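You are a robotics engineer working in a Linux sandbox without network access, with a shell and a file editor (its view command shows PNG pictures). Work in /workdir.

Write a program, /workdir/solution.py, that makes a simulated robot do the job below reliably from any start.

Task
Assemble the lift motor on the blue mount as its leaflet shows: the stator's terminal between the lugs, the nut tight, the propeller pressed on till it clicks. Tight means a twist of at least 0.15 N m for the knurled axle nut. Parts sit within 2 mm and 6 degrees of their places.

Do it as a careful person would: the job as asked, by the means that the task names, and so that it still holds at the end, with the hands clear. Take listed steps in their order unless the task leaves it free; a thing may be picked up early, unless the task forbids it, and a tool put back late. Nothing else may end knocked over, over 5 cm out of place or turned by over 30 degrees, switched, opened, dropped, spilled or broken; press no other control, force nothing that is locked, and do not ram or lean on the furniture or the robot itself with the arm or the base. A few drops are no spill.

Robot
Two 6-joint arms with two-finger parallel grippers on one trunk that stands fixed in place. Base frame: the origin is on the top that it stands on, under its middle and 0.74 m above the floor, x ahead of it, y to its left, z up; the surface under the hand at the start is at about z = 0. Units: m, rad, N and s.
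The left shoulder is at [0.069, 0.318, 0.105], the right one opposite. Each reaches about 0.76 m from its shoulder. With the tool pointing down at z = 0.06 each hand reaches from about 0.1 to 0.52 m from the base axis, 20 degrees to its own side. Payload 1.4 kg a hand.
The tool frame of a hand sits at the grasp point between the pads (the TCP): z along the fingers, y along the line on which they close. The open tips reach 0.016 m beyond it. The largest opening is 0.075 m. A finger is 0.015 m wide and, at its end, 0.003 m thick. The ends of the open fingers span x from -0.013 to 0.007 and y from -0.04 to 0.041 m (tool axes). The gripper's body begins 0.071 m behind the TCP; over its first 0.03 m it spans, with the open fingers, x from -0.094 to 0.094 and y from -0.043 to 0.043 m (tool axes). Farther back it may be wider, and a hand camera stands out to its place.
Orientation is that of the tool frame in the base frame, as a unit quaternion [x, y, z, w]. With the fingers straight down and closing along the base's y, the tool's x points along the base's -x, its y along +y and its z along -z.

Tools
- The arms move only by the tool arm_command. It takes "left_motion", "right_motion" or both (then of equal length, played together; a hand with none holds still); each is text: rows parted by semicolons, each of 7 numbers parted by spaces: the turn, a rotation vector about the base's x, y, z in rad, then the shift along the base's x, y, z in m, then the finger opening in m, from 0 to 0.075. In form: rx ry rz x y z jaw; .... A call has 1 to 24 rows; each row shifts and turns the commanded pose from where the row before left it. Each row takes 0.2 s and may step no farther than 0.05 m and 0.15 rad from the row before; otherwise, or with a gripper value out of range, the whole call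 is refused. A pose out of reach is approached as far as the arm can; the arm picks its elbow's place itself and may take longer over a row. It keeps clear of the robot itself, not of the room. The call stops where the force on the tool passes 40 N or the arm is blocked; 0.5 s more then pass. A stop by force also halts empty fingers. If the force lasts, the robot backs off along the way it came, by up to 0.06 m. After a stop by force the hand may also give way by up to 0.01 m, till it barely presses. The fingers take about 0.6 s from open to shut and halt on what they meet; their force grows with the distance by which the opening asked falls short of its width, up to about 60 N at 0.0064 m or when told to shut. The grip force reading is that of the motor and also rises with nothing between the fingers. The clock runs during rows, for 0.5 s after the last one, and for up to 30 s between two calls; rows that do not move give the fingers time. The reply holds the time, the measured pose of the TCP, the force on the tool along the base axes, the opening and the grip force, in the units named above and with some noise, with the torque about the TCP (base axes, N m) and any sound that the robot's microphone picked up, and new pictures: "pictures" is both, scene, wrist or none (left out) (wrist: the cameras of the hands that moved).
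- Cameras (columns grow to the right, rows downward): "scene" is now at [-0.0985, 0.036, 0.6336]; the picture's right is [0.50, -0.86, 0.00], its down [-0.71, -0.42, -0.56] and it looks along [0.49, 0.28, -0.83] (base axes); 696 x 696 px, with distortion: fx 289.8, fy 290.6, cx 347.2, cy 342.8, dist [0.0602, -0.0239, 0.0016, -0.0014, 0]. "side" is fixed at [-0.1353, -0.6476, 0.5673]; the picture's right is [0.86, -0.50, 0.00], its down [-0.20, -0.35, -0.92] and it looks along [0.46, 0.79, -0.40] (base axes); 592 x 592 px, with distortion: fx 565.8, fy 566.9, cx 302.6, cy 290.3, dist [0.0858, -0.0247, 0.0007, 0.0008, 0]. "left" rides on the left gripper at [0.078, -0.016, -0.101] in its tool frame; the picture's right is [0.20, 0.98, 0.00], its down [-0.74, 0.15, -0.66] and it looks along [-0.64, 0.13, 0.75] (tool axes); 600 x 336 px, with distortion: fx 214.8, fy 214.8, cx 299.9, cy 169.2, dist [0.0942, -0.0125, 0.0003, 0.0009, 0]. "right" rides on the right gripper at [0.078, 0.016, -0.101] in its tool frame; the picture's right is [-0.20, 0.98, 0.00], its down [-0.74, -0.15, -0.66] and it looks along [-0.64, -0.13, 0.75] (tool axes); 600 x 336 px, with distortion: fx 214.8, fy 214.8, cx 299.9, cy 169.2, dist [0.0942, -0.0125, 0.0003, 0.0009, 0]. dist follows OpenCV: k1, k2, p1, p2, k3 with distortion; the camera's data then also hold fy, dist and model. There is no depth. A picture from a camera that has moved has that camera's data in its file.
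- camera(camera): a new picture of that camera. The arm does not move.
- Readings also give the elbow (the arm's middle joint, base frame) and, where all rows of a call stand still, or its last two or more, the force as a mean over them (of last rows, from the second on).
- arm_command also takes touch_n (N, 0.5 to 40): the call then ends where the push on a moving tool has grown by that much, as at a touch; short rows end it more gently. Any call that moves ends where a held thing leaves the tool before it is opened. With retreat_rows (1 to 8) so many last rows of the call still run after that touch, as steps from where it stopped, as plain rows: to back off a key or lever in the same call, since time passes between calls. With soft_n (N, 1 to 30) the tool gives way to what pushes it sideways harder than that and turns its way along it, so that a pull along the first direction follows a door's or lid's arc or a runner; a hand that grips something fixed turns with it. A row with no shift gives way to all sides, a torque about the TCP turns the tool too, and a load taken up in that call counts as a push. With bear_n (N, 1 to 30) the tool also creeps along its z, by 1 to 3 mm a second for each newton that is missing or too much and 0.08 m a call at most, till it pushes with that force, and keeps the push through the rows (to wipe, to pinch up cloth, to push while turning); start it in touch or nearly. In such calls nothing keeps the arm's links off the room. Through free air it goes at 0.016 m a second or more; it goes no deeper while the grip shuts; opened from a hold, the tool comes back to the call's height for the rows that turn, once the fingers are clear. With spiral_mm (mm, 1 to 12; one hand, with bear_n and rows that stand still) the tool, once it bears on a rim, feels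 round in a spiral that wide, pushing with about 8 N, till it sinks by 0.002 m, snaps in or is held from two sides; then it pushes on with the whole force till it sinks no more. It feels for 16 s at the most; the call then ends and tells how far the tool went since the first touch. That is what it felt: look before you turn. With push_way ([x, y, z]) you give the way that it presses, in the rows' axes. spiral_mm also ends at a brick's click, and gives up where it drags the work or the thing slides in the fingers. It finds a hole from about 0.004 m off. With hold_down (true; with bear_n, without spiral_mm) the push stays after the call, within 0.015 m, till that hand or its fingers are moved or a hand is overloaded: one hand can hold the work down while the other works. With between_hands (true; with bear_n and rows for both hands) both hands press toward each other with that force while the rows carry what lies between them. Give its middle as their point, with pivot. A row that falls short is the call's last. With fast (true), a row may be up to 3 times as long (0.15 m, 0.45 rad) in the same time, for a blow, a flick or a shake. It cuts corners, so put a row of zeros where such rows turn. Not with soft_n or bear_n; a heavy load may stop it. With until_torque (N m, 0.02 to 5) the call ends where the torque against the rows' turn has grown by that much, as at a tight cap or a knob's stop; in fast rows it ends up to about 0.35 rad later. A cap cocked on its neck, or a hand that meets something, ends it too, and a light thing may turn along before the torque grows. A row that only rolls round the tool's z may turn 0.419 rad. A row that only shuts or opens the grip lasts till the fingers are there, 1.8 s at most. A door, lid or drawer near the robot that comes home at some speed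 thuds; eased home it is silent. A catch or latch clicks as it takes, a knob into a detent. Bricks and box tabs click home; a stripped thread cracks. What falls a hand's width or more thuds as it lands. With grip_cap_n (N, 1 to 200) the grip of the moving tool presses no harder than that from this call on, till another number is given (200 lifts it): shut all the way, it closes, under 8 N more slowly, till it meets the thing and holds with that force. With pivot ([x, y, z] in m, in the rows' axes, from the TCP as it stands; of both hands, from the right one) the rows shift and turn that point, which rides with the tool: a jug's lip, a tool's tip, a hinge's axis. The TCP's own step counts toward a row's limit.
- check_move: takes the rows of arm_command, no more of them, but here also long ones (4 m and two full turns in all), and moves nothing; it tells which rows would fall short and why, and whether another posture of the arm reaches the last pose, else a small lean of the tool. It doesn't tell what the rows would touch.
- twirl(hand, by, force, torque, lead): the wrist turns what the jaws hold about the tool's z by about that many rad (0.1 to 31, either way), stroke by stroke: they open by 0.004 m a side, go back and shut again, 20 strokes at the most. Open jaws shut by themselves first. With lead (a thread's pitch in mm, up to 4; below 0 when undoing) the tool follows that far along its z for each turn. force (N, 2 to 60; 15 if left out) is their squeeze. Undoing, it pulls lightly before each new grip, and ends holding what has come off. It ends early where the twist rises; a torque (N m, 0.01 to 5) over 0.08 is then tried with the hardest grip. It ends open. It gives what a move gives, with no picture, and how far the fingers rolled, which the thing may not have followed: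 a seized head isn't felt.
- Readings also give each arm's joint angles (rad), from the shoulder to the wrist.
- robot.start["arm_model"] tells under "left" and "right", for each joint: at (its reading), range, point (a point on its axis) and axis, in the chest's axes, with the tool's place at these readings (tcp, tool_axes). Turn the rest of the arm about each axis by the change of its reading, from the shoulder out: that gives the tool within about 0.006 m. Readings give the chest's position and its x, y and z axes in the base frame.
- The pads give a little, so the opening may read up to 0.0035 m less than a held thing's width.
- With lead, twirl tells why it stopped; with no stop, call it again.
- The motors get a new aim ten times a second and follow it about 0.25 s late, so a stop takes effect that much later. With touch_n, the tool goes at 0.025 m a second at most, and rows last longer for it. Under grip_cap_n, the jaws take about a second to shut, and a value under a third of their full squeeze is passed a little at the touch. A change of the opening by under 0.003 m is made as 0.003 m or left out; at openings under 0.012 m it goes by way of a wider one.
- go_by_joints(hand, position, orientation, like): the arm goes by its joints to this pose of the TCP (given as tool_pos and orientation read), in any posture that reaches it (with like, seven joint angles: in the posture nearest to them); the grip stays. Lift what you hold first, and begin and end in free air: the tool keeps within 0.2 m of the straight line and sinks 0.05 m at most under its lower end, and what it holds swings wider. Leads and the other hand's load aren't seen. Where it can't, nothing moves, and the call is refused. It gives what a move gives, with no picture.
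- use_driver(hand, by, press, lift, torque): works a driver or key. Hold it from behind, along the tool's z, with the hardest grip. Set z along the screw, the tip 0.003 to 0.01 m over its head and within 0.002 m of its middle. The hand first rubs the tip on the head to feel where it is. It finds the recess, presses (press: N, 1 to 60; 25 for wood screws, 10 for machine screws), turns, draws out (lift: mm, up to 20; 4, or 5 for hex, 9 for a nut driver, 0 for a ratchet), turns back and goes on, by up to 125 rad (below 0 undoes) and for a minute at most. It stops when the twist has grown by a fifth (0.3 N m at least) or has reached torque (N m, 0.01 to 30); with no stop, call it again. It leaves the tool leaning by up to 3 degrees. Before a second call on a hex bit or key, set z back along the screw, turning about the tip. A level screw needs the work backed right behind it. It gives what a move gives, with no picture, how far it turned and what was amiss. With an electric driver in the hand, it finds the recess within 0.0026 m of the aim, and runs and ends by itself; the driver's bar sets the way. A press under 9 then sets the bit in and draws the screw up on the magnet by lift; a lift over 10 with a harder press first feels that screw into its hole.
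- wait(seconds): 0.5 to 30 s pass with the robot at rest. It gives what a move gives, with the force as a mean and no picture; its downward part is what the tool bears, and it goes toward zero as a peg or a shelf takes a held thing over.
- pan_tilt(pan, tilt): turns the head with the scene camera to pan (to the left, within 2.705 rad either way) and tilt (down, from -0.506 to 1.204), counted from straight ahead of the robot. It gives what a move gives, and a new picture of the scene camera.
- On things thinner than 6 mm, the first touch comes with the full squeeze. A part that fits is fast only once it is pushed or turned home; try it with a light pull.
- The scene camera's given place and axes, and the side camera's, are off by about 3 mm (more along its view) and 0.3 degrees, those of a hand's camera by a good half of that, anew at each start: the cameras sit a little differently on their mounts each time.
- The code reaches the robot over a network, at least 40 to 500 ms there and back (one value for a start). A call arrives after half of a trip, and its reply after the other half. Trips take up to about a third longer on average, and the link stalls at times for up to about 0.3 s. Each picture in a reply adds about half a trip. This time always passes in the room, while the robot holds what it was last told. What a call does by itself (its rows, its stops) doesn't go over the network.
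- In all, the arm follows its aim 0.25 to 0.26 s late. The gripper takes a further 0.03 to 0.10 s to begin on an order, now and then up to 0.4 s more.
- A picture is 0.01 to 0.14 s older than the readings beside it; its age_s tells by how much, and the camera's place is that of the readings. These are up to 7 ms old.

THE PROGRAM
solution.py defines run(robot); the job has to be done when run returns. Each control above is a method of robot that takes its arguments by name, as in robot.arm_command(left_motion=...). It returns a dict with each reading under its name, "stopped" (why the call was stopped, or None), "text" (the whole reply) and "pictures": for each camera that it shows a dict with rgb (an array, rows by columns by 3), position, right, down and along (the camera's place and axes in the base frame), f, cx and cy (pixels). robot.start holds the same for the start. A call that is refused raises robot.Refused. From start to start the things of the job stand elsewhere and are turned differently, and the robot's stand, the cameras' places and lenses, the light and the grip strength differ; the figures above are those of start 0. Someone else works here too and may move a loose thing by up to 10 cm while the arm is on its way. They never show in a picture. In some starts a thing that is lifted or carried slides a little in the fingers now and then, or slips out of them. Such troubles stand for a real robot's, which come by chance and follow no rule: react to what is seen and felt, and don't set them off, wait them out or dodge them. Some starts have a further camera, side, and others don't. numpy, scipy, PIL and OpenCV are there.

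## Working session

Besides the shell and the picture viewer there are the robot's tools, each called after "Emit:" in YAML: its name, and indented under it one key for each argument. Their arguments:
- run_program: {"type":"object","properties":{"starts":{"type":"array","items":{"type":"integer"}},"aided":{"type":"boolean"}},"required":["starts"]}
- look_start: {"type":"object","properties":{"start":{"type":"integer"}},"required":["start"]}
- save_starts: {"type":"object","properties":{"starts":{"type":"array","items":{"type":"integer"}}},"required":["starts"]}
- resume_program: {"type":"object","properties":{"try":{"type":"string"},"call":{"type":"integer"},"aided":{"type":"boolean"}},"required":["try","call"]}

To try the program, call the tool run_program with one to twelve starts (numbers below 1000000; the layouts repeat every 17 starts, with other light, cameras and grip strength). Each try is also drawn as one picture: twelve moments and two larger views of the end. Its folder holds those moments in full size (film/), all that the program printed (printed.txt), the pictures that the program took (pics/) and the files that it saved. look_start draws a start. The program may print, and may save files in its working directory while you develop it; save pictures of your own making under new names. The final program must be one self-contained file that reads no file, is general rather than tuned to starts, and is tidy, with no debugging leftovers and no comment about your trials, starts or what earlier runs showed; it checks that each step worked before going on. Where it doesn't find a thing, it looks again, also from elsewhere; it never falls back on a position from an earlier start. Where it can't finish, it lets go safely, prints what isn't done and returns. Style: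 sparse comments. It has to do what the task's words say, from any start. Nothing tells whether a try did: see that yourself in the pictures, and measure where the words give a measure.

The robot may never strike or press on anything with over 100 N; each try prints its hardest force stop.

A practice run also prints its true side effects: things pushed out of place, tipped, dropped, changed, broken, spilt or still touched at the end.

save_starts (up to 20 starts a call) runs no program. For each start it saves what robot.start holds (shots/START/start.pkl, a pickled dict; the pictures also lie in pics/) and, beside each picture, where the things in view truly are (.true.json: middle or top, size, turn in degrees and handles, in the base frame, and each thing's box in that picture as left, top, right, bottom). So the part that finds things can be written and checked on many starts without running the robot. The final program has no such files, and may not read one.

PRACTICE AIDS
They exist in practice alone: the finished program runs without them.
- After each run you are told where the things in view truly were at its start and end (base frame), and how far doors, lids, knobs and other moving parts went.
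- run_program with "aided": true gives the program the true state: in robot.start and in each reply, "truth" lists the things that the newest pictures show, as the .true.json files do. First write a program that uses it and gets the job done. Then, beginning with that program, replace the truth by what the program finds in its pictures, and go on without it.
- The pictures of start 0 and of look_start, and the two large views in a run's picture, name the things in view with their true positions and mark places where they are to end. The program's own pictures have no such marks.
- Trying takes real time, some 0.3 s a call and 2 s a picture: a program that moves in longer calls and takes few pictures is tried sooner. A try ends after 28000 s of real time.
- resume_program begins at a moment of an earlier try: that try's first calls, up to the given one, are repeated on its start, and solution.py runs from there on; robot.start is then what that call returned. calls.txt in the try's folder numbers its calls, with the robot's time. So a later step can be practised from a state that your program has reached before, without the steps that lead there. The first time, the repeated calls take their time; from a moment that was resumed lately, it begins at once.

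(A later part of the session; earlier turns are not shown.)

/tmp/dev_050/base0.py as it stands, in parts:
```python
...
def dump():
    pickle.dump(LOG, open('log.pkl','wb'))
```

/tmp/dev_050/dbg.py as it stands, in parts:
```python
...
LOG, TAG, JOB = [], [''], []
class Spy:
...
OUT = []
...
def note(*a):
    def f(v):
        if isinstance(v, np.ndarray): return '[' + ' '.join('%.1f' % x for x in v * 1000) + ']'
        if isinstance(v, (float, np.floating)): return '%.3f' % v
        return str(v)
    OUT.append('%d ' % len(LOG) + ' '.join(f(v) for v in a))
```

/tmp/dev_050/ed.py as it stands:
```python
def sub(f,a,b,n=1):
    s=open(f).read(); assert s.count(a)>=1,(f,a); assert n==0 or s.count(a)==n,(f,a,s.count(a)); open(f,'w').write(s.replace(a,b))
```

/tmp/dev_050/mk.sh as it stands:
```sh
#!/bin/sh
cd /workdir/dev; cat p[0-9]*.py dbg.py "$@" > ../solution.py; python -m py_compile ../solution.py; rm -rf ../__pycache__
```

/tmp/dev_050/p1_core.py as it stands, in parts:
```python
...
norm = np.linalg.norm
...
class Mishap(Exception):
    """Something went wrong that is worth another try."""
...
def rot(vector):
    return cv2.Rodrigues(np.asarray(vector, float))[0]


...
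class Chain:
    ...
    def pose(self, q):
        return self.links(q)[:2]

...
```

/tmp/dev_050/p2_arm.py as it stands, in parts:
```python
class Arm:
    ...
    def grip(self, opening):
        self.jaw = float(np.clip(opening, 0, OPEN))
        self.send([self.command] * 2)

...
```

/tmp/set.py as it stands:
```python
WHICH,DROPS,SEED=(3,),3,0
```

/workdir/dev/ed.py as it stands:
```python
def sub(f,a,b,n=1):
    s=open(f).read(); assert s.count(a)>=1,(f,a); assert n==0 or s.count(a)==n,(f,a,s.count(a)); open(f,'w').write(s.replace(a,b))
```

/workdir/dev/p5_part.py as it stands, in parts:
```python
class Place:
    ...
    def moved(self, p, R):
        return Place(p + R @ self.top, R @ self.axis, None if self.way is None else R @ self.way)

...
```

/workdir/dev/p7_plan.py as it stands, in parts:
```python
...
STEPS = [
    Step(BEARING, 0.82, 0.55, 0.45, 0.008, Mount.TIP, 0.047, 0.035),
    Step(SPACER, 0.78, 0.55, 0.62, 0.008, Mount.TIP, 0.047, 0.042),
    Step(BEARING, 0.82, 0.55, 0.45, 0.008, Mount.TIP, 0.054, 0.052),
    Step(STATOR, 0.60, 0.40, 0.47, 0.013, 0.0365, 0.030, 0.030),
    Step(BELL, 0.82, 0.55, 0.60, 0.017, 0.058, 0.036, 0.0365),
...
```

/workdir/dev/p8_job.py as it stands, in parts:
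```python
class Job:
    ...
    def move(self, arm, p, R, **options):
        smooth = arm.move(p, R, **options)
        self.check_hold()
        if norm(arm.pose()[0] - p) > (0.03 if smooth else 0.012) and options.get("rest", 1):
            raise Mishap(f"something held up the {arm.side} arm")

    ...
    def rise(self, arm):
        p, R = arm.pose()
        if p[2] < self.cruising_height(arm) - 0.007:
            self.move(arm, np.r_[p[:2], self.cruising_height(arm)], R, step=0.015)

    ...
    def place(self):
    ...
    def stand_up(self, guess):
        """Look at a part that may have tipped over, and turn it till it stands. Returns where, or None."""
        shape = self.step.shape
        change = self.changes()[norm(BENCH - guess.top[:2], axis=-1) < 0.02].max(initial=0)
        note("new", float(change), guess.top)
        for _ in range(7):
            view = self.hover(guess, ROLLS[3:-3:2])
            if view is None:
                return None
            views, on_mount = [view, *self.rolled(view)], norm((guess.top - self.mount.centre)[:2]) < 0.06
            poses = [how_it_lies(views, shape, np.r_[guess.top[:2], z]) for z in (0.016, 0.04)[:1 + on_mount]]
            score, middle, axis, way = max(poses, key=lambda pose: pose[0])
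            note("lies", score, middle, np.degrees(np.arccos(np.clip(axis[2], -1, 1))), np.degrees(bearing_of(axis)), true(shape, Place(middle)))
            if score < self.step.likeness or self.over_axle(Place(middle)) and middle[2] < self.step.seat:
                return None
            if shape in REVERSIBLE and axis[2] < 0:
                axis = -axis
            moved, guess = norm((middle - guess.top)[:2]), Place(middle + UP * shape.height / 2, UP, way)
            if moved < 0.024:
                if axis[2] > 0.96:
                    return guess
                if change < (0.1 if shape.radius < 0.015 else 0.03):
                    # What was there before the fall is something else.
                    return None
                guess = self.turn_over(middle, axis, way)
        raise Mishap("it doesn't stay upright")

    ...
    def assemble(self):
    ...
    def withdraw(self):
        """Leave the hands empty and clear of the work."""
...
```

Emit:
run_program:
  starts: [0,1,3,5,13,16]
  aided: true

```text
start 0: the program ran to its end; ended at 307 s after 179 calls; force stops 0; side effects: none; picture: runs/054_start0/film.png
truly, at the start (base frame, m): ball bearing middle [0.211, 0.18, 0.022], turned 98.0 degrees; ball bearing middle [0.27, 0.188, 0.022], turned 98.0 degrees; brass bearing spacer middle [0.218, 0.126, 0.023], turned 98.0 degrees; copper-wound stator middle [0.3, 0.125, 0.019], turned 79.0 degrees; rotor bell middle [0.188, 0.401, 0.014], turned 139.0 degrees; knurled axle nut middle [0.396, 0.115, 0.018], turned 98.0 degrees; spinner propeller middle [0.303, 0.545, 0.02], turned -76.0 degrees; quadcopter hub plate middle [0.325, -0.37, 0.024], turned -90.0 degrees; quadcopter leaflet middle [0.596, -0.37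, 0.133], turned -90.0 degrees; white motor arm middle [0.38, -0.07, 0.039], turned 90.0 degrees; arm board middle [0.347, -0.07, 0.009], turned -90.0 degrees; top plate middle [0.462, -0.07, 0.023], turned 0.0 degrees; red motor arm middle [0.324, -0.07, 0.039], turned 90.0 degrees; white motor arm middle [0.268, -0.07, 0.039], turned 90.0 degrees; red motor arm middle [0.212, -0.07, 0.039], turned 90.0 degrees; flight controller middle [0.412, -0.615, 0.016], turned -90.0 degrees
truly, at the end (base frame, m): ball bearing middle [0.211, 0.18, 0.022], turned 98.0 degrees; ball bearing middle [0.27, 0.188, 0.022], turned 98.0 degrees; brass bearing spacer middle [0.218, 0.126, 0.023], turned 98.0 degrees; copper-wound stator middle [0.219, 0.567, 0.011], turned 44.0 degrees; rotor bell middle [0.188, 0.401, 0.014], turned 139.0 degrees; knurled axle nut middle [0.396, 0.115, 0.018], turned 98.0 degrees; spinner propeller middle [0.334, 0.564, 0.019], turned 147.0 degrees; quadcopter hub plate middle [0.325, -0.37, 0.024], turned -90.0 degrees; quadcopter leaflet middle [0.596, -0.37, 0.133], turned -90.0 degrees; clip-in battery middle [0.472, -0.612, 0.021], turned -90.0 degrees; green push-on propeller middle [0.307, -0.675, 0.022], turned 0.0 degrees; orange push-on propeller middle [0.357, -0.675, 0.022], turned 0.0 degrees; green push-on propeller middle [0.257, -0.675, 0.022], turned 0.0 degrees; propeller board middle [0.347, -0.675, 0.014], turned -90.0 degrees; orange push-on propeller middle [0.207, -0.675, 0.022], turned 0.0 degrees; arm board middle [0.347, -0.07, 0.009], turned -90.0 degrees
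calls 179 clock [306.5] ["   ! 56 arm_command ['stopped in row 6 (left hand): the held thing left the tool; the comm", '56 MISHAP it slipped out of the fingers']
[('stat', 2, 0, 43, ['t0']), ('stat', 1, 1, 45, ['t0']), ('stat', 1, 0, 45, ['t0'])]

start 1: the program ran to its end; ended at 537 s after 279 calls; force stops 0; side effects: none; picture: runs/054_start1/film.png
truly, at the start (base frame, m): ball bearing middle [0.235, -0.082, 0.022], turned 69.0 degrees; ball bearing middle [0.292, -0.103, 0.022], turned 69.0 degrees; brass bearing spacer middle [0.216, -0.134, 0.023], turned 69.0 degrees; copper-wound stator middle [0.28, -0.181, 0.019], turned -111.0 degrees; rotor bell middle [0.434, -0.067, 0.014], turned -126.0 degrees; knurled axle nut middle [0.363, -0.202, 0.018], turned -50.0 degrees; spinner propeller middle [0.348, 0.217, 0.02], turned 49.0 degrees; red motor arm middle [0.374, -0.37, 0.039], turned 90.0 degrees; white motor arm middle [0.43, -0.37, 0.039], turned 90.0 degrees; white motor arm middle [0.318, -0.37, 0.039], turned 90.0 degrees; arm board middle [0.397, -0.37, 0.009], turned -90.0 degrees; top plate middle [0.512, -0.37, 0.023], turned 0.0 degrees; red motor arm middle [0.262, -0.37, 0.039], turned 90.0 degrees; motor parts board middle [0.304, -0.156, 0.012], turned -111.0 degrees; lift motor leaflet middle [0.612, 0.005, 0.133], turned -92.0 degrees; quadcopter hub plate middle [0.375, -0.67, 0.024], turned -90.0 degrees
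truly, at the end (base frame, m): ball bearing middle [0.253, -0.06, 0.022], turned 63.0 degrees; ball bearing middle [0.345, -0.036, 0.004], turned 170.0 degrees; brass bearing spacer middle [0.23, -0.11, 0.023], turned 64.0 degrees; copper-wound stator middle [0.314, -0.156, 0.019], turned -14.0 degrees; rotor bell middle [0.434, -0.067, 0.014], turned -126.0 degrees; knurled axle nut middle [0.37, -0.19, 0.018], turned -55.0 degrees; spinner propeller middle [0.349, 0.217, 0.02], turned 51.0 degrees; motor parts board middle [0.316, -0.14, 0.012], turned -115.0 degrees; white motor arm middle [0.318, -0.37, 0.039], turned 90.0 degrees; red motor arm middle [0.262, -0.37, 0.039], turned 90.0 degrees; red motor arm middle [0.374, -0.37, 0.039], turned 90.0 degrees; white motor arm middle [0.43, -0.37, 0.039], turned 90.0 degrees; arm board middle [0.397, -0.37, 0.009], turned -90.0 degrees; top plate middle [0.512, -0.37, 0.023], turned 0.0 degrees; lift motor leaflet middle [0.612, 0.005, 0.133], turned -92.0 degrees; red signal plug middle [-0.088, 0.311, 0.007], turned 0.0 degrees
calls 279 clock [536.5] ["55 MISHAP the fingers didn't close on it"]
[('stat', 2, 3, 93, ['t1']), ('stat', 1, 1, 53, ['t0']), ('stat', 1, 2, 84, ['t0'])]

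start 3: the program ran to its end; ended at 268 s after 145 calls; force stops 0; side effects: none; picture: runs/054_start3/film.png
truly, at the start (base frame, m): ball bearing middle [0.307, -0.085, 0.022], turned 93.0 degrees; ball bearing middle [0.367, -0.083, 0.022], turned 93.0 degrees; brass bearing spacer middle [0.31, -0.14, 0.023], turned 93.0 degrees; copper-wound stator middle [0.388, -0.159, 0.019], turned -87.0 degrees; rotor bell middle [0.194, -0.111, 0.014], turned -178.0 degrees; knurled axle nut middle [0.486, -0.167, 0.018], turned 93.0 degrees; spinner propeller middle [0.241, 0.139, 0.02], turned -66.0 degrees; red motor arm middle [0.374, -0.37, 0.039], turned 90.0 degrees; white motor arm middle [0.43, -0.37, 0.039], turned 90.0 degrees; white motor arm middle [0.318, -0.37, 0.039], turned 90.0 degrees; arm board middle [0.397, -0.37, 0.009], turned -90.0 degrees; top plate middle [0.512, -0.37, 0.023], turned 0.0 degrees; red motor arm middle [0.262, -0.37, 0.039], turned 90.0 degrees; motor parts board middle [0.399, -0.126, 0.012], turned -87.0 degrees; lift motor leaflet middle [0.64, 0.013, 0.133], turned -91.0 degrees; quadcopter hub plate middle [0.375, -0.67, 0.024], turned -90.0 degrees
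truly, at the end (base frame, m): ball bearing middle [0.307, -0.085, 0.022], turned 92.0 degrees; ball bearing middle [0.373, -0.092, 0.019], turned 23.0 degrees; brass bearing spacer middle [0.31, -0.14, 0.023], turned 92.0 degrees; copper-wound stator middle [0.382, -0.133, 0.019], turned -90.0 degrees; rotor bell middle [0.194, -0.111, 0.014], turned -178.0 degrees; knurled axle nut middle [0.486, -0.167, 0.018], turned 92.0 degrees; spinner propeller middle [0.241, 0.139, 0.02], turned -66.0 degrees; motor parts board middle [0.399, -0.126, 0.012], turned -88.0 degrees; red motor arm middle [0.374, -0.37, 0.039], turned 90.0 degrees; white motor arm middle [0.43, -0.37, 0.039], turned 90.0 degrees; white motor arm middle [0.318, -0.37, 0.039], turned 90.0 degrees; arm board middle [0.397, -0.37, 0.009], turned -90.0 degrees; red motor arm middle [0.262, -0.37, 0.039], turned 90.0 degrees; top plate middle [0.512, -0.37, 0.023], turned 0.0 degrees; lift motor leaflet middle [0.64, 0.013, 0.133], turned -91.0 degrees; red signal plug middle [-0.088, 0.311, 0.007], turned 0.0 degrees
calls 145 clock [267.9] ["88 MISHAP the fingers don't get round it"]
[('stat', 1, 0, 28, ['t0']), ('stat', 2, 0, 40, ['t1']), ('stat', 1, 0, 26, ['t0'])]

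start 5: the program ran to its end; ended at 498 s after 254 calls; force stops 0; side effects: none; picture: runs/054_start5/film.png
truly, at the start (base frame, m): ball bearing middle [0.13, 0.178, 0.022], turned 75.0 degrees; ball bearing middle [0.188, 0.163, 0.022], turned 75.0 degrees; brass bearing spacer middle [0.116, 0.125, 0.023], turned 75.0 degrees; copper-wound stator middle [0.174, 0.083, 0.019], turned 160.0 degrees; rotor bell middle [0.322, 0.175, 0.019], turned 40.0 degrees; knurled axle nut middle [0.301, 0.056, 0.018], turned -24.0 degrees; spinner propeller middle [0.269, 0.403, 0.02], turned -119.0 degrees; lift motor leaflet middle [0.527, 0.217, 0.133], turned -91.0 degrees; quadcopter leaflet middle [0.546, -0.42, 0.133], turned -90.0 degrees; top plate middle [0.412, -0.12, 0.023], turned 0.0 degrees; quadcopter hub plate middle [0.275, -0.42, 0.024], turned -90.0 degrees; white motor arm middle [0.33, -0.12, 0.039], turned 90.0 degrees; arm board middle [0.297, -0.12, 0.009], turned -90.0 degrees; red motor arm middle [0.274, -0.12, 0.039], turned 90.0 degrees; white motor arm middle [0.218, -0.12, 0.039], turned 90.0 degrees; motor parts board middle [0.205, 0.111, 0.012], turned -105.0 degrees
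truly, at the end (base frame, m): ball bearing middle [0.13, 0.178, 0.022], turned 75.0 degrees; ball bearing middle [0.187, 0.163, 0.022], turned 77.0 degrees; brass bearing spacer middle [0.116, 0.125, 0.023], turned 75.0 degrees; copper-wound stator middle [0.217, 0.134, 0.019], turned -67.0 degrees; rotor bell middle [0.322, 0.175, 0.019], turned 40.0 degrees; knurled axle nut middle [0.301, 0.055, 0.018], turned -22.0 degrees; spinner propeller middle [0.269, 0.403, 0.02], turned -119.0 degrees; motor parts board middle [0.205, 0.111, 0.012], turned -105.0 degrees; quadcopter hub plate middle [0.275, -0.42, 0.024], turned -90.0 degrees; quadcopter leaflet middle [0.546, -0.42, 0.133], turned -90.0 degrees; white motor arm middle [0.218, -0.12, 0.039], turned 90.0 degrees; red motor arm middle [0.274, -0.12, 0.039], turned 90.0 degrees; red motor arm middle [0.162, -0.12, 0.039], turned 90.0 degrees; white motor arm middle [0.33, -0.12, 0.039], turned 90.0 degrees; arm board middle [0.297, -0.12, 0.009], turned -90.0 degrees; flight controller middle [0.362, -0.665, 0.016], turned -90.0 degrees
calls 254 clock [497.5] []
[('stat', 1, 2, 78, ['t0']), ('stat', 1, 3, 117, ['t0']), ('stat', 1, 0, 21, ['t0'])]

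start 13: the program ran to its end; ended at 197 s after 119 calls; force stops 0; side effects: none; picture: runs/054_start13/film.png
truly, at the start (base frame, m): ball bearing middle [0.273, -0.097, 0.022], turned 72.0 degrees; ball bearing middle [0.33, -0.115, 0.022], turned 72.0 degrees; brass bearing spacer middle [0.256, -0.15, 0.023], turned 72.0 degrees; copper-wound stator middle [0.354, -0.213, 0.019], turned 151.0 degrees; rotor bell middle [0.101, -0.148, 0.014], turned 122.0 degrees; knurled axle nut middle [0.412, -0.236, 0.018], turned 72.0 degrees; spinner propeller middle [0.263, 0.176, 0.02], turned 82.0 degrees; white motor arm middle [0.38, -0.42, 0.039], turned 90.0 degrees; red motor arm middle [0.324, -0.42, 0.039], turned 90.0 degrees; top plate middle [0.462, -0.42, 0.023], turned 0.0 degrees; motor parts board middle [0.345, -0.167, 0.012], turned -108.0 degrees; arm board middle [0.347, -0.42, 0.009], turned -90.0 degrees; white motor arm middle [0.268, -0.42, 0.039], turned 90.0 degrees; red motor arm middle [0.212, -0.42, 0.039], turned 90.0 degrees; lift motor leaflet middle [0.596, 0.0, 0.133], turned -90.0 degrees; quadcopter hub plate middle [0.325, -0.72, 0.024], turned -90.0 degrees
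truly, at the end (base frame, m): ball bearing middle [0.273, -0.097, 0.022], turned 72.0 degrees; ball bearing middle [0.33, -0.115, 0.022], turned 73.0 degrees; brass bearing spacer middle [0.256, -0.15, 0.023], turned 72.0 degrees; copper-wound stator middle [0.332, -0.108, 0.019], turned 158.0 degrees; rotor bell middle [0.101, -0.148, 0.014], turned 122.0 degrees; knurled axle nut middle [0.412, -0.236, 0.018], turned 72.0 degrees; spinner propeller middle [0.263, 0.176, 0.02], turned 82.0 degrees; motor parts board middle [0.345, -0.167, 0.012], turned -108.0 degrees; lift motor leaflet middle [0.596, 0.0, 0.133], turned -90.0 degrees; red motor arm middle [0.324, -0.42, 0.039], turned 90.0 degrees; white motor arm middle [0.38, -0.42, 0.039], turned 90.0 degrees; white motor arm middle [0.268, -0.42, 0.039], turned 90.0 degrees; red motor arm middle [0.212, -0.42, 0.039], turned 90.0 degrees; arm board middle [0.347, -0.42, 0.009], turned -90.0 degrees; top plate middle [0.462, -0.42, 0.023], turned 0.0 degrees
calls 119 clock [197.3] []
[('stat', 1, 0, 24, ['t0']), ('stat', 1, 0, 23, ['t0']), ('stat', 1, 0, 21, ['t0'])]

start 16: the program ran to its end; ended at 743 s after 323 calls; force stops 0; side effects: none; picture: runs/054_start16/film.png
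truly, at the start (base frame, m): ball bearing middle [0.165, 0.244, 0.022], turned 85.0 degrees; ball bearing middle [0.225, 0.239, 0.022], turned 85.0 degrees; brass bearing spacer middle [0.161, 0.189, 0.023], turned 85.0 degrees; copper-wound stator middle [0.236, 0.161, 0.019], turned -95.0 degrees; rotor bell middle [0.338, 0.398, 0.018], turned -59.0 degrees; knurled axle nut middle [0.332, 0.14, 0.018], turned 85.0 degrees; spinner propeller middle [0.22, 0.511, 0.02], turned -98.0 degrees; quadcopter leaflet middle [0.546, -0.32, 0.133], turned -90.0 degrees; lift motor leaflet middle [0.539, 0.375, 0.133], turned -90.0 degrees; quadcopter hub plate middle [0.275, -0.32, 0.024], turned -90.0 degrees; motor parts board middle [0.251, 0.192, 0.012], turned -95.0 degrees; clip-in battery middle [0.422, -0.562, 0.021], turned -90.0 degrees; flight controller middle [0.362, -0.565, 0.016], turned -90.0 degrees; top plate middle [0.412, -0.02, 0.023], turned 0.0 degrees; white motor arm middle [0.33, -0.02, 0.039], turned 90.0 degrees; arm board middle [0.297, -0.02, 0.009], turned -90.0 degrees
truly, at the end (base frame, m): ball bearing middle [0.165, 0.244, 0.022], turned 85.0 degrees; ball bearing middle [0.225, 0.239, 0.022], turned 88.0 degrees; brass bearing spacer middle [0.161, 0.189, 0.023], turned 85.0 degrees; copper-wound stator middle [0.191, 0.626, 0.011], turned 33.0 degrees; rotor bell middle [0.338, 0.398, 0.018], turned -59.0 degrees; knurled axle nut middle [0.332, 0.14, 0.018], turned 85.0 degrees; spinner propeller middle [0.219, 0.502, 0.02], turned -78.0 degrees; quadcopter hub plate middle [0.275, -0.32, 0.024], turned -90.0 degrees; flight controller middle [0.362, -0.565, 0.016], turned -90.0 degrees; clip-in battery middle [0.422, -0.562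, 0.021], turned -90.0 degrees; quadcopter leaflet middle [0.546, -0.32, 0.133], turned -90.0 degrees; orange push-on propeller middle [0.307, -0.625, 0.022], turned 0.0 degrees; gold thumb nut middle [0.362, -0.627, 0.019], turned 90.0 degrees; green push-on propeller middle [0.257, -0.625, 0.022], turned 0.0 degrees; propeller board middle [0.297, -0.625, 0.014], turned -90.0 degrees; green push-on propeller middle [0.207, -0.625, 0.022], turned 0.0 degrees
calls 323 clock [743.2] ["202 MISHAP it isn't in sight"]
[('stat', 1, 0, 22, ['t1']), ('stat', 1, 1, 45, ['t0']), ('stat', 2, 1, 212, ['t0'])]
```

```bash
cd /workdir; for r in 0 16; do echo == $r; grep -v -e ' held' -e foot -e enter -e miss -e measure -e '^[0-9]* cal' runs/054_start$r/notes.txt | cut -c1-150 | sed -n '/DROP/,$p' | head -120; done
```

```text
== 0
35 DROP [298.6 207.0 108.0]
35 == stator 1
39 new 0.373 [322.0 216.0 22.0]
45 lies 0.655 [305.4 210.7 18.0] 0.000 0.000 T(315 210 z8-30 t0 y78.0)
47 inspect 1 0.972 [305.2 211.6 30.3] [978.9 -204.1 1.3] T(315 210 z8-30 t0 y78.0)
47 plan left 1.589 0.030 -1.431 1.385
53 grip 0.049
56 MISHAP it slipped out of the fingers
56 == stator 2
60 new 0.394 [338.0 210.0 22.0]
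66 lies 0.686 [322.1 205.4 16.0] 0.000 0.000 T(331 205 z8-30 t0 y79.0)
68 inspect 1 0.849 [320.3 205.2 30.7] [978.9 -204.1 1.0] T(331 205 z8-30 t0 y79.0)
68 plan left 2.184 0.030 1.714 -1.756
74 grip 0.049
80 DROP [321.1 214.1 104.6]
80 == stator 1
83 new 0.427 [334.0 246.0 22.0]
89 lies 0.654 [320.6 239.1 14.0] 16.655 63.435 T(332 241 z-2-34 t14 y84.0)
90 overturn left 3.361 [317.1 239.2 19.0] 0.200 0.440 [155.5 632.1 19.1] -1.310 0.660
93 again 0.617 [-0.6 2.0 -0.6]
95 reach [-4.1 -1.4 6.6] T(332 241 z-2-34 t14 y84.0) [320.6 239.1 14.0]
97 grip 0.051
102 carried 0.051 T(171 632 z16-65 t20 y81.0)
103 down [3.6 -6.2 4.0] [-1.6 -1.8 9.7]
113 lies 0.723 [170.1 627.4 14.0] 0.000 0.000 T(174 629 z0-22 t0 y85.0)
115 inspect 1 1.000 [171.5 626.5 28.2] [995.4 -95.5 -0.8] T(174 629 z0-22 t0 y85.0)
115 plan left 1.166 0.030 0.234 -1.756
121 grip 0.049
127 DROP [215.7 539.2 105.1]
127 == stator 1
130 new 0.397 [328.0 558.0 22.0]
136 lies 0.292 [313.9 534.0 26.0] 14.897 0.000 T(219 566 z0-22 t0 y44.0)
136 new 0.173 [290.0 534.0 22.0]
142 lies 0.320 [316.0 536.0 22.0] 0.000 -180.000 T(219 566 z0-22 t0 y44.0)
142 new 0.000 [215.7 539.2 105.1]
148 lies 0.759 [215.2 570.8 12.0] 0.000 0.000 T(219 566 z0-22 t0 y44.0)
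154 lies 0.747 [215.2 570.8 12.0] 0.000 0.000 T(219 566 z0-22 t0 y44.0)
156 inspect 1 0.991 [216.2 568.0 24.9] [689.2 -724.6 -0.6] T(219 566 z0-22 t0 y44.0)
156 plan left 0.896 0.030 0.765 -0.709
168 grip 0.049
== 16
33 DROP [244.4 170.7 105.1]
33 == stator 1
37 new 0.192 [260.0 184.0 22.0]
43 lies 0.687 [244.6 165.9 18.0] 0.000 0.000 T(239 170 z8-30 t0 y-95.0)
45 inspect 1 0.972 [242.5 165.7 31.0] [-996.2 86.9 -0.4] T(239 170 z8-30 t0 y-95.0)
45 plan left 0.459 0.030 0.547 -0.436
51 grip 0.049
57 DROP [252.4 249.7 103.4]
57 == stator 1
60 new 0.441 [260.0 258.0 22.0]
66 lies 0.717 [249.3 248.7 24.0] 25.783 45.000 T(244 253 z2-57 t25 y-88.0)
67 overturn left 4.139 [249.0 248.7 30.1] 0.200 -0.110 [197.7 616.3 20.6] -1.310 0.220
70 again 0.732 [-0.7 -0.1 -0.3]
72 reach [0.7 0.2 1.7] T(244 253 z2-57 t25 y-88.0) [249.3 248.7 24.0]
74 grip 0.051
79 carried 0.051 T(187 615 z25-64 t21 y-99.0)
80 down [-2.1 -4.9 6.9] [-0.2 -0.1 14.0]
90 lies 0.712 [193.0 613.8 16.0] 0.000 0.000 T(184 616 z0-22 t0 y-98.0)
92 inspect 1 0.972 [193.0 613.4 30.0] [-990.0 140.7 0.8] T(184 616 z0-22 t0 y-98.0)
92 plan left 0.664 0.030 -0.264 0.611
98 grip 0.049
104 DROP [220.2 533.6 103.9]
104 == stator 1
108 new 0.384 [306.0 518.0 22.0]
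114 lies 0.220 [292.9 512.1 10.0] 62.380 99.915 T(326 598 z-17-59 t90 y-151.0)
114 new 0.294 [94.0 474.0 22.0]
120 lies 0.207 [125.9 467.7 36.0] 108.862 -77.143 T(326 598 z-17-59 t90 y-151.0)
120 new 0.012 [220.2 533.6 103.9]
126 lies 0.226 [224.3 504.9 10.0] 29.675 -125.364 T(326 598 z-17-59 t90 y-151.0)
128 new 0.142 [312.0 478.0 22.0]
134 lies 0.301 [283.7 512.4 4.0] 52.139 102.857 T(326 598 z-17-59 t90 y-151.0)
134 new 0.113 [216.0 458.0 22.0]
140 lies 0.236 [219.1 500.3 10.0] 0.000 0.000 T(326 598 z-17-59 t90 y-151.0)
142 new 0.441 [128.0 480.0 22.0]
148 lies 0.218 [104.1 484.6 22.0] 75.146 -87.620 T(326 598 z-17-59 t90 y-151.0)
148 new 0.129 [156.0 528.0 22.0]
154 lies 0.218 [175.6 520.7 0.0] 104.423 -91.993 T(326 598 z-17-59 t90 y-151.0)
157 new 0.367 [268.0 508.0 22.0]
163 lies 0.229 [288.3 511.6 10.0] 62.380 99.915 T(326 598 z-17-59 t90 y-151.0)
163 new 0.146 [188.0 408.0 22.0]
169 lies 0.288 [140.0 444.6 18.0] 50.259 89.544 T(326 598 z-17-59 t90 y-151.0)
171 new 0.119 [344.0 482.0 22.0]
177 lies 0.170 [332.0 498.0 20.0] 90.000 -72.552 T(326 598 z-17-59 t90 y-151.0)
177 new 0.143 [30.0 542.0 22.0]
184 lies 0.091 [46.6 580.7 38.0] 90.000 -154.897 T(326 598 z-17-59 t90 y-151.0)
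195 new 0.022 [326.0 590.0 28.0]
202 lies 0.651 [321.3 591.9 30.0] 90.000 120.000 T(326 598 z-17-59 t90 y-151.0)
202 MISHAP it isn't in sight
202 == stator 2
205 new 0.373 [268.0 508.0 22.0]
211 lies 0.255 [278.1 514.3 -2.0] 108.862 -77.143 T(326 598 z-17-59 t90 y-151.0)
211 new 0.424 [130.0 480.0 22.0]
217 lies 0.221 [104.1 483.3 22.0] 75.146 -87.620 T(326 598 z-17-59 t90 y-151.0)
217 new 0.052 [220.2 533.6 103.9]
223 lies 0.219 [225.8 502.7 4.0] 29.793 -155.756 T(326 598 z-17-59 t90 y-151.0)
225 new 0.176 [228.0 462.0 22.0]
231 lies 0.244 [220.4 502.1 8.0] 14.897 -90.000 T(326 598 z-17-59 t90 y-151.0)
231 new 0.151 [154.0 528.0 22.0]
237 lies 0.213 [154.9 515.3 4.0] 101.661 -75.168 T(326 598 z-17-59 t90 y-151.0)
239 new 0.175 [306.0 478.0 22.0]
245 lies 0.233 [284.1 508.1 12.0] 52.139 102.857 T(326 598 z-17-59 t90 y-151.0)
245 new 0.143 [188.0 408.0 22.0]
251 lies 0.245 [163.6 452.4 8.0] 52.139 102.857 T(326 598 z-17-59 t90 y-151.0)
254 new 0.131 [338.0 430.0 22.0]
260 lies 0.233 [322.0 401.3 10.0] 90.000 -5.103 T(326 598 z-17-59 t90 y-151.0)
273 new 0.054 [326.0 590.0 28.0]
280 lies 0.653 [320.7 594.0 26.0] 90.000 120.000 T(326 598 z-17-59 t90 y-151.0)
281 overturn left 18.661 [319.9 595.4 31.9] 1.250 -0.440 [197.6 630.6 19.1] -1.310 0.660
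284 again 0.600 [1.0 -3.0 -0.3]
286 reach [1.0 -0.2 0.6] T(327 597 z-17-59 t90 y-155.0) [320.7 594.0 26.0]
288 grip 0.051
293 carried 0.051 T(194 627 z10-75 t36 y28.0)
294 down [4.4 -2.8 14.6] [-4.6 1.9 15.1]
304 lies 0.744 [188.3 632.6 16.0] 0.000 0.000 T(192 626 z0-22 t0 y33.0)
306 inspect 1 0.991 [187.5 631.6 30.9] [548.2 -836.3 -2.2] T(192 626 z0-22 t0 y33.0)
306 plan left 0.797 0.030 0.424 -0.960
312 grip 0.049
```

```bash
cd /workdir && cat > /tmp/s6.py <<'E'
import re,glob,os,numpy as np,collections
R=collections.defaultdict(lambda:([],[]))
for f in sorted(glob.glob('/workdir/runs/0[3-9]*/notes.txt')):
    cur=None; run=f.split('/')[-2]
    for l in open(f):
        w=l.split()
        if len(w)>2 and w[1]=='==': cur=w[2]
        if len(w)>2 and w[1]=='lies' and 'T(' in l and not(cur=='stator' and run<'052'):
            m=np.array([float(x) for x in re.search(r'\[(.*?)\]',l).group(1).split()])
            t=np.array([float(x) for x in re.search(r'T\((\S+) (\S+)',l).groups()])
            tilt=float(l.split(']')[1].split()[0])
            if tilt>17: R[cur][int(np.linalg.norm(m[:2]-t)>30)].append((float(w[2]),run,w[0]))
for k,(a,b) in R.items():
    print(k,'true',len(a),np.round(np.percentile([x[0] for x in a],[0,10,50,90]),2) if a else '','false',len(b),sorted(b)[-5:])
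E
python3 /tmp/s6.py
```

```text
bearing true 29 [0.33 0.36 0.46 0.83] false 85 [(0.453, '032_start104', '635'), (0.453, '032_start104', '710'), (0.455, '032_start104', '704'), (0.476, '032_start104', '763'), (0.483, '045_start168', '343')]
spacer true 18 [0.58 0.62 0.65 0.8 ] false 42 [(0.716, '031_start94', '266'), (0.716, '031_start94', '392'), (0.718, '031_start94', '236'), (0.72, '031_start94', '398'), (0.732, '031_start94', '453')]
bell true 18 [0.44 0.56 0.69 0.77] false 17 [(0.679, '032_start106', '561'), (0.682, '032_start106', '849'), (0.714, '032_start106', '483'), (0.717, '032_start106', '567'), (0.726, '032_start106', '489')]
nut true 24 [0.25 0.27 0.37 0.55] false 51 [(0.377, '049_start188', '266'), (0.4, '049_start188', '278'), (0.402, '049_start188', '477'), (0.403, '049_start188', '592'), (0.429, '049_start188', '272')]
stator true 23 [0.48 0.57 0.7  0.77] false 19 [(0.245, '054_start16', '251'), (0.255, '054_start16', '211'), (0.255, '054_start5', '116'), (0.288, '054_start16', '169'), (0.301, '054_start16', '134')]
```

```bash
cd /workdir/dev && python3 - <<'E'
from ed import sub
sub('/workdir/dev/p8_job.py','''                if change < (0.1 if shape.radius < 0.015 else 0.03):''','''                if change < (0.1 if shape.radius < 0.015 else 0.03) and score < self.step.likeness + 0.15:''')
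E
cat > e23.py <<'E'
def run(robot):
    robot = Spy(robot); job = Job(robot); JOB[:] = [job]; res = {}
    rnd = np.random.default_rng(int(robot.start['left_tool_pos'][0] * 1e5) + SEED); place = job.place
    def dropping():
        k, step, arm = len(job.done), job.step, job.arm
        if k not in WHICH or k in res: return place()
        job.rise(arm); p, R = arm.pose(); far = norm((p - job.mount.centre)[:2])
        s = rnd.uniform(0, max(1 - 0.07 / far, 0)) * rnd.uniform(0.3, 1)
        p = p + s * (job.mount.centre - p) * [1, 1, 0]
        job.move(arm, p, R @ rot([rnd.uniform(-.3, .3), rnd.uniform(-.4, .4), 0]), rest=2)
        job.last_seen, job.held = job.held.moved(*arm.pose()), None; job.fallen.add(step.shape)
        arm.grip(step.opening); note('DROP', job.last_seen.top); res[k] = len(LOG)
        raise Mishap('DROP')
    job.place = dropping
    try:
        job.assemble(); print('ASSEMBLED')
    except (Trouble, Mishap, robot.Refused) as t: print('FAILED', t)
    finally:
        pickle.dump([dict(call='start', r=robot.start)] + LOG, open('log.pkl', 'wb')); open('notes.txt', 'w').write('\n'.join(OUT) + '\n')
        print([(STEPS[k].shape.name[:4], sum(e.get('done') == k for e in LOG)) for k in res])
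    job.withdraw()
E
printf 'WHICH,SEED=(1,2,4,5,6),0\n' > /tmp/set.py; ./mk.sh e23.py /tmp/set.py
```

```text
(no output)
```

Emit:
run_program:
  starts: [2,4,6,7,8,9]
  aided: true

```text
start 2: the program ran to its end; ended at 591 s after 348 calls; force stops 0; side effects: none; picture: runs/055_start2/film.png
truly, at the start (base frame, m): ball bearing middle [0.206, 0.204, 0.022], turned 62.0 degrees; ball bearing middle [0.259, 0.176, 0.022], turned 62.0 degrees; brass bearing spacer middle [0.181, 0.156, 0.023], turned 62.0 degrees; copper-wound stator middle [0.248, 0.108, 0.019], turned 60.0 degrees; rotor bell middle [0.113, 0.04, 0.014], turned -107.0 degrees; knurled axle nut middle [0.352, 0.089, 0.018], turned -149.0 degrees; spinner propeller middle [0.318, 0.389, 0.02], turned 54.0 degrees; lift motor leaflet middle [0.579, 0.343, 0.133], turned -88.0 degrees; quadcopter hub plate middle [0.325, -0.42, 0.024], turned -90.0 degrees; white motor arm middle [0.38, -0.12, 0.039], turned 90.0 degrees; arm board middle [0.347, -0.12, 0.009], turned -90.0 degrees; top plate middle [0.462, -0.12, 0.023], turned 0.0 degrees; red motor arm middle [0.324, -0.12, 0.039], turned 90.0 degrees; quadcopter leaflet middle [0.596, -0.42, 0.133], turned -90.0 degrees; white motor arm middle [0.268, -0.12, 0.039], turned 90.0 degrees; motor parts board middle [0.265, 0.123, 0.012], turned -118.0 degrees
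truly, at the end (base frame, m): ball bearing middle [0.317, 0.3, 0.056], turned 45.0 degrees; ball bearing middle [0.317, 0.3, 0.039], turned 88.0 degrees; brass bearing spacer middle [0.317, 0.3, 0.047], turned 160.0 degrees; copper-wound stator middle [0.309, 0.301, 0.041], turned -90.0 degrees; rotor bell middle [0.078, 0.013, 0.028], turned -173.0 degrees; knurled axle nut middle [0.352, 0.089, 0.018], turned -149.0 degrees; spinner propeller middle [0.318, 0.389, 0.02], turned 54.0 degrees; quadcopter hub plate middle [0.325, -0.42, 0.024], turned -90.0 degrees; quadcopter leaflet middle [0.596, -0.42, 0.133], turned -90.0 degrees; arm board middle [0.347, -0.12, 0.009], turned -90.0 degrees; red motor arm middle [0.324, -0.12, 0.039], turned 90.0 degrees; white motor arm middle [0.268, -0.12, 0.039], turned 90.0 degrees; white motor arm middle [0.38, -0.12, 0.039], turned 90.0 degrees; red motor arm middle [0.212, -0.12, 0.039], turned 90.0 degrees; flight controller middle [0.412, -0.665, 0.016], turned -90.0 degrees; top plate middle [0.462, -0.12, 0.023], turned 0.0 degrees
FAILED bell: something held up the left arm
[('spac', 56), ('bear', 59), ('bell', 145)]

start 4: the program ran to its end; ended at 1766 s after 927 calls; force stops 0; side effects: none; picture: runs/055_start4/film.png
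truly, at the start (base frame, m): ball bearing middle [0.259, -0.103, 0.022], turned 95.0 degrees; ball bearing middle [0.318, -0.097, 0.022], turned 95.0 degrees; brass bearing spacer middle [0.264, -0.158, 0.023], turned 95.0 degrees; copper-wound stator middle [0.359, -0.187, 0.019], turned 96.0 degrees; rotor bell middle [0.493, -0.141, 0.019], turned -3.0 degrees; knurled axle nut middle [0.42, -0.163, 0.018], turned 6.0 degrees; spinner propeller middle [0.427, 0.141, 0.02], turned -151.0 degrees; red motor arm middle [0.374, -0.37, 0.039], turned 90.0 degrees; white motor arm middle [0.43, -0.37, 0.039], turned 90.0 degrees; white motor arm middle [0.318, -0.37, 0.039], turned 90.0 degrees; arm board middle [0.397, -0.37, 0.009], turned -90.0 degrees; top plate middle [0.512, -0.37, 0.023], turned 0.0 degrees; red motor arm middle [0.262, -0.37, 0.039], turned 90.0 degrees; motor parts board middle [0.352, -0.139, 0.012], turned -85.0 degrees; lift motor leaflet middle [0.64, 0.038, 0.133], turned -90.0 degrees; quadcopter hub plate middle [0.375, -0.67, 0.024], turned -90.0 degrees
truly, at the end (base frame, m): ball bearing middle [0.367, 0.05, 0.055], turned 97.0 degrees; ball bearing middle [0.367, 0.05, 0.038], turned 103.0 degrees; brass bearing spacer middle [0.367, 0.05, 0.047], turned 163.0 degrees; copper-wound stator middle [0.358, 0.05, 0.041], turned -90.0 degrees; rotor bell middle [0.366, 0.05, 0.051], turned -137.0 degrees; knurled axle nut middle [0.367, 0.05, 0.069], turned -64.0 degrees; spinner propeller middle [0.366, 0.05, 0.079], turned -92.0 degrees; white motor arm middle [0.318, -0.37, 0.039], turned 90.0 degrees; red motor arm middle [0.374, -0.37, 0.039], turned 90.0 degrees; red motor arm middle [0.262, -0.37, 0.039], turned 90.0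 degrees; arm board middle [0.397, -0.37, 0.009], turned -90.0 degrees; white motor arm middle [0.43, -0.37, 0.039], turned 90.0 degrees; top plate middle [0.512, -0.37, 0.023], turned 0.0 degrees; motor parts board middle [0.352, -0.139, 0.012], turned -85.0 degrees; quadcopter hub plate middle [0.375, -0.67, 0.024], turned -90.0 degrees; red signal plug middle [-0.088, 0.311, 0.007], turned 0.0 degrees
ASSEMBLED
[('spac', 92), ('bear', 220), ('bell', 141), ('nut', 302), ('prop', 66)]

start 6: the program ran to its end; ended at 1311 s after 725 calls; force stops 0; side effects: none; picture: runs/055_start6/film.png
truly, at the start (base frame, m): ball bearing middle [0.307, -0.091, 0.022], turned 84.0 degrees; ball bearing middle [0.367, -0.098, 0.022], turned 84.0 degrees; brass bearing spacer middle [0.302, -0.146, 0.023], turned 84.0 degrees; copper-wound stator middle [0.376, -0.176, 0.019], turned -96.0 degrees; rotor bell middle [0.263, -0.204, 0.02], turned 118.0 degrees; knurled axle nut middle [0.472, -0.199, 0.018], turned 84.0 degrees; spinner propeller middle [0.337, 0.224, 0.02], turned -55.0 degrees; red motor arm middle [0.374, -0.37, 0.039], turned 90.0 degrees; white motor arm middle [0.43, -0.37, 0.039], turned 90.0 degrees; white motor arm middle [0.318, -0.37, 0.039], turned 90.0 degrees; arm board middle [0.397, -0.37, 0.009], turned -90.0 degrees; top plate middle [0.512, -0.37, 0.023], turned 0.0 degrees; red motor arm middle [0.262, -0.37, 0.039], turned 90.0 degrees; motor parts board middle [0.392, -0.146, 0.012], turned -96.0 degrees; lift motor leaflet middle [0.643, 0.025, 0.133], turned -89.0 degrees; quadcopter hub plate middle [0.375, -0.67, 0.024], turned -90.0 degrees
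truly, at the end (base frame, m): ball bearing middle [0.367, 0.05, 0.055], turned 21.0 degrees; ball bearing middle [0.367, 0.05, 0.038], turned 98.0 degrees; brass bearing spacer middle [0.367, 0.05, 0.047], turned 45.0 degrees; copper-wound stator middle [0.359, 0.05, 0.041], turned -90.0 degrees; rotor bell middle [0.367, 0.051, 0.051], turned 135.0 degrees; knurled axle nut middle [0.367, 0.05, 0.069], turned -144.0 degrees; spinner propeller middle [0.367, 0.051, 0.079], turned -93.0 degrees; white motor arm middle [0.318, -0.37, 0.039], turned 90.0 degrees; red motor arm middle [0.374, -0.37, 0.039], turned 90.0 degrees; red motor arm middle [0.262, -0.37, 0.039], turned 90.0 degrees; white motor arm middle [0.43, -0.37, 0.039], turned 90.0 degrees; arm board middle [0.397, -0.37, 0.009], turned -90.0 degrees; top plate middle [0.512, -0.37, 0.023], turned 0.0 degrees; motor parts board middle [0.392, -0.145, 0.012], turned -96.0 degrees; quadcopter hub plate middle [0.375, -0.67, 0.024], turned -90.0 degrees; red signal plug middle [-0.088, 0.311, 0.007], turned 0.0 degrees
ASSEMBLED
[('spac', 63), ('bear', 86), ('bell', 132), ('nut', 293), ('prop', 58)]

start 7: the program ran to its end; ended at 1364 s after 784 calls; force stops 0; side effects: none; picture: runs/055_start7/film.png
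truly, at the start (base frame, m): ball bearing middle [0.192, 0.167, 0.022], turned 85.0 degrees; ball bearing middle [0.252, 0.162, 0.022], turned 85.0 degrees; brass bearing spacer middle [0.188, 0.112, 0.023], turned 85.0 degrees; copper-wound stator middle [0.263, 0.084, 0.019], turned -95.0 degrees; rotor bell middle [0.324, 0.237, 0.018], turned 147.0 degrees; knurled axle nut middle [0.375, 0.052, 0.018], turned 105.0 degrees; spinner propeller middle [0.225, 0.443, 0.02], turned -6.0 degrees; lift motor leaflet middle [0.565, 0.244, 0.133], turned -98.0 degrees; quadcopter hub plate middle [0.325, -0.42, 0.024], turned -90.0 degrees; white motor arm middle [0.38, -0.12, 0.039], turned 90.0 degrees; arm board middle [0.347, -0.12, 0.009], turned -90.0 degrees; top plate middle [0.462, -0.12, 0.023], turned 0.0 degrees; red motor arm middle [0.324, -0.12, 0.039], turned 90.0 degrees; quadcopter leaflet middle [0.596, -0.42, 0.133], turned -90.0 degrees; white motor arm middle [0.268, -0.12, 0.039], turned 90.0 degrees; motor parts board middle [0.278, 0.115, 0.012], turned -95.0 degrees
truly, at the end (base frame, m): ball bearing middle [0.317, 0.3, 0.055], turned 175.0 degrees; ball bearing middle [0.317, 0.3, 0.038], turned 119.0 degrees; brass bearing spacer middle [0.317, 0.3, 0.047], turned -178.0 degrees; copper-wound stator middle [0.308, 0.3, 0.041], turned -90.0 degrees; rotor bell middle [0.316, 0.3, 0.051], turned 162.0 degrees; knurled axle nut middle [0.317, 0.3, 0.069], turned 119.0 degrees; spinner propeller middle [0.316, 0.3, 0.079], turned 89.0 degrees; quadcopter hub plate middle [0.325, -0.42, 0.024], turned -90.0 degrees; quadcopter leaflet middle [0.596, -0.42, 0.133], turned -90.0 degrees; arm board middle [0.347, -0.12, 0.009], turned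 -90.0 degrees; red motor arm middle [0.324, -0.12, 0.039], turned 90.0 degrees; white motor arm middle [0.268, -0.12, 0.039], turned 90.0 degrees; white motor arm middle [0.38, -0.12, 0.039], turned 90.0 degrees; flight controller middle [0.412, -0.665, 0.016], turned -90.0 degrees; red motor arm middle [0.212, -0.12, 0.039], turned 90.0 degrees; top plate middle [0.462, -0.12, 0.023], turned 0.0 degrees
ASSEMBLED
[('spac', 154), ('bear', 78), ('bell', 56), ('nut', 209), ('prop', 213)]

start 8: the program ran to its end; ended at 1113 s after 733 calls; force stops 0; side effects: none; picture: runs/055_start8/film.png
truly, at the start (base frame, m): ball bearing middle [0.301, -0.105, 0.022], turned 104.0 degrees; ball bearing middle [0.359, -0.091, 0.022], turned 104.0 degrees; brass bearing spacer middle [0.314, -0.159, 0.023], turned 104.0 degrees; copper-wound stator middle [0.394, -0.161, 0.019], turned -76.0 degrees; rotor bell middle [0.212, -0.003, 0.014], turned 10.0 degrees; knurled axle nut middle [0.492, -0.149, 0.018], turned 104.0 degrees; spinner propeller middle [0.319, 0.183, 0.02], turned 132.0 degrees; red motor arm middle [0.374, -0.37, 0.039], turned 90.0 degrees; white motor arm middle [0.43, -0.37, 0.039], turned 90.0 degrees; white motor arm middle [0.318, -0.37, 0.039], turned 90.0 degrees; arm board middle [0.397, -0.37, 0.009], turned -90.0 degrees; top plate middle [0.512, -0.37, 0.023], turned 0.0 degrees; red motor arm middle [0.262, -0.37, 0.039], turned 90.0 degrees; motor parts board middle [0.399, -0.127, 0.012], turned -76.0 degrees; lift motor leaflet middle [0.646, 0.05, 0.133], turned -90.0 degrees; quadcopter hub plate middle [0.375, -0.67, 0.024], turned -90.0 degrees
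truly, at the end (base frame, m): ball bearing middle [0.367, 0.05, 0.055], turned 59.0 degrees; ball bearing middle [0.367, 0.05, 0.038], turned 120.0 degrees; brass bearing spacer middle [0.367, 0.05, 0.047], turned 32.0 degrees; copper-wound stator middle [0.359, 0.05, 0.041], turned -90.0 degrees; rotor bell middle [0.367, 0.051, 0.051], turned -5.0 degrees; knurled axle nut middle [0.203, 0.141, 0.012], turned -49.0 degrees; spinner propeller middle [0.32, 0.182, 0.02], turned 128.0 degrees; white motor arm middle [0.318, -0.37, 0.039], turned 90.0 degrees; red motor arm middle [0.262, -0.37, 0.039], turned 90.0 degrees; red motor arm middle [0.374, -0.37, 0.039], turned 90.0 degrees; arm board middle [0.397, -0.37, 0.009], turned -90.0 degrees; white motor arm middle [0.43, -0.37, 0.039], turned 90.0 degrees; top plate middle [0.512, -0.37, 0.023], turned 0.0 degrees; quadcopter hub plate middle [0.375, -0.67, 0.024], turned -90.0 degrees; motor parts board middle [0.4, -0.127, 0.012], turned -76.0 degrees; red signal plug middle [-0.088, 0.311, 0.007], turned 0.0 degrees
FAILED nut: it slipped out of the fingers
[('spac', 59), ('bear', 61), ('bell', 67), ('nut', 448)]

start 9: the program ran to its end; ended at 1666 s after 900 calls; force stops 0; side effects: none; picture: runs/055_start9/film.png
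truly, at the start (base frame, m): ball bearing middle [0.123, 0.118, 0.022], turned 98.0 degrees; ball bearing middle [0.183, 0.126, 0.022], turned 98.0 degrees; brass bearing spacer middle [0.13, 0.064, 0.023], turned 98.0 degrees; copper-wound stator middle [0.21, 0.052, 0.019], turned -82.0 degrees; rotor bell middle [0.14, -0.012, 0.02], turned -81.0 degrees; knurled axle nut middle [0.308, 0.052, 0.018], turned 98.0 degrees; spinner propeller middle [0.282, 0.323, 0.021], turned -74.0 degrees; lift motor leaflet middle [0.544, 0.234, 0.133], turned -90.0 degrees; top plate middle [0.412, -0.17, 0.023], turned 0.0 degrees; white motor arm middle [0.33, -0.17, 0.039], turned 90.0 degrees; arm board middle [0.297, -0.17, 0.009], turned -90.0 degrees; red motor arm middle [0.274, -0.17, 0.039], turned 90.0 degrees; quadcopter leaflet middle [0.546, -0.47, 0.133], turned -90.0 degrees; white motor arm middle [0.218, -0.17, 0.039], turned 90.0 degrees; quadcopter hub plate middle [0.275, -0.47, 0.024], turned -90.0 degrees; red motor arm middle [0.162, -0.17, 0.039], turned 90.0 degrees
truly, at the end (base frame, m): ball bearing middle [0.267, 0.25, 0.055], turned 79.0 degrees; ball bearing middle [0.267, 0.25, 0.038], turned 144.0 degrees; brass bearing spacer middle [0.267, 0.25, 0.047], turned 12.0 degrees; copper-wound stator middle [0.259, 0.25, 0.041], turned -90.0 degrees; rotor bell middle [0.267, 0.25, 0.051], turned -70.0 degrees; knurled axle nut middle [0.323, 0.271, 0.014], turned -98.0 degrees; spinner propeller middle [0.282, 0.323, 0.021], turned -74.0 degrees; quadcopter hub plate middle [0.275, -0.47, 0.024], turned -90.0 degrees; quadcopter leaflet middle [0.546, -0.47, 0.133], turned -90.0 degrees; white motor arm middle [0.33, -0.17, 0.039], turned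 90.0 degrees; arm board middle [0.297, -0.17, 0.009], turned -90.0 degrees; red motor arm middle [0.274, -0.17, 0.039], turned 90.0 degrees; white motor arm middle [0.218, -0.17, 0.039], turned 90.0 degrees; top plate middle [0.412, -0.17, 0.023], turned 0.0 degrees; red motor arm middle [0.162, -0.17, 0.039], turned 90.0 degrees; flight controller middle [0.362, -0.715, 0.016], turned -90.0 degrees
FAILED nut: it isn't in sight
[('spac', 185), ('bear', 61), ('bell', 51), ('nut', 530)]
```

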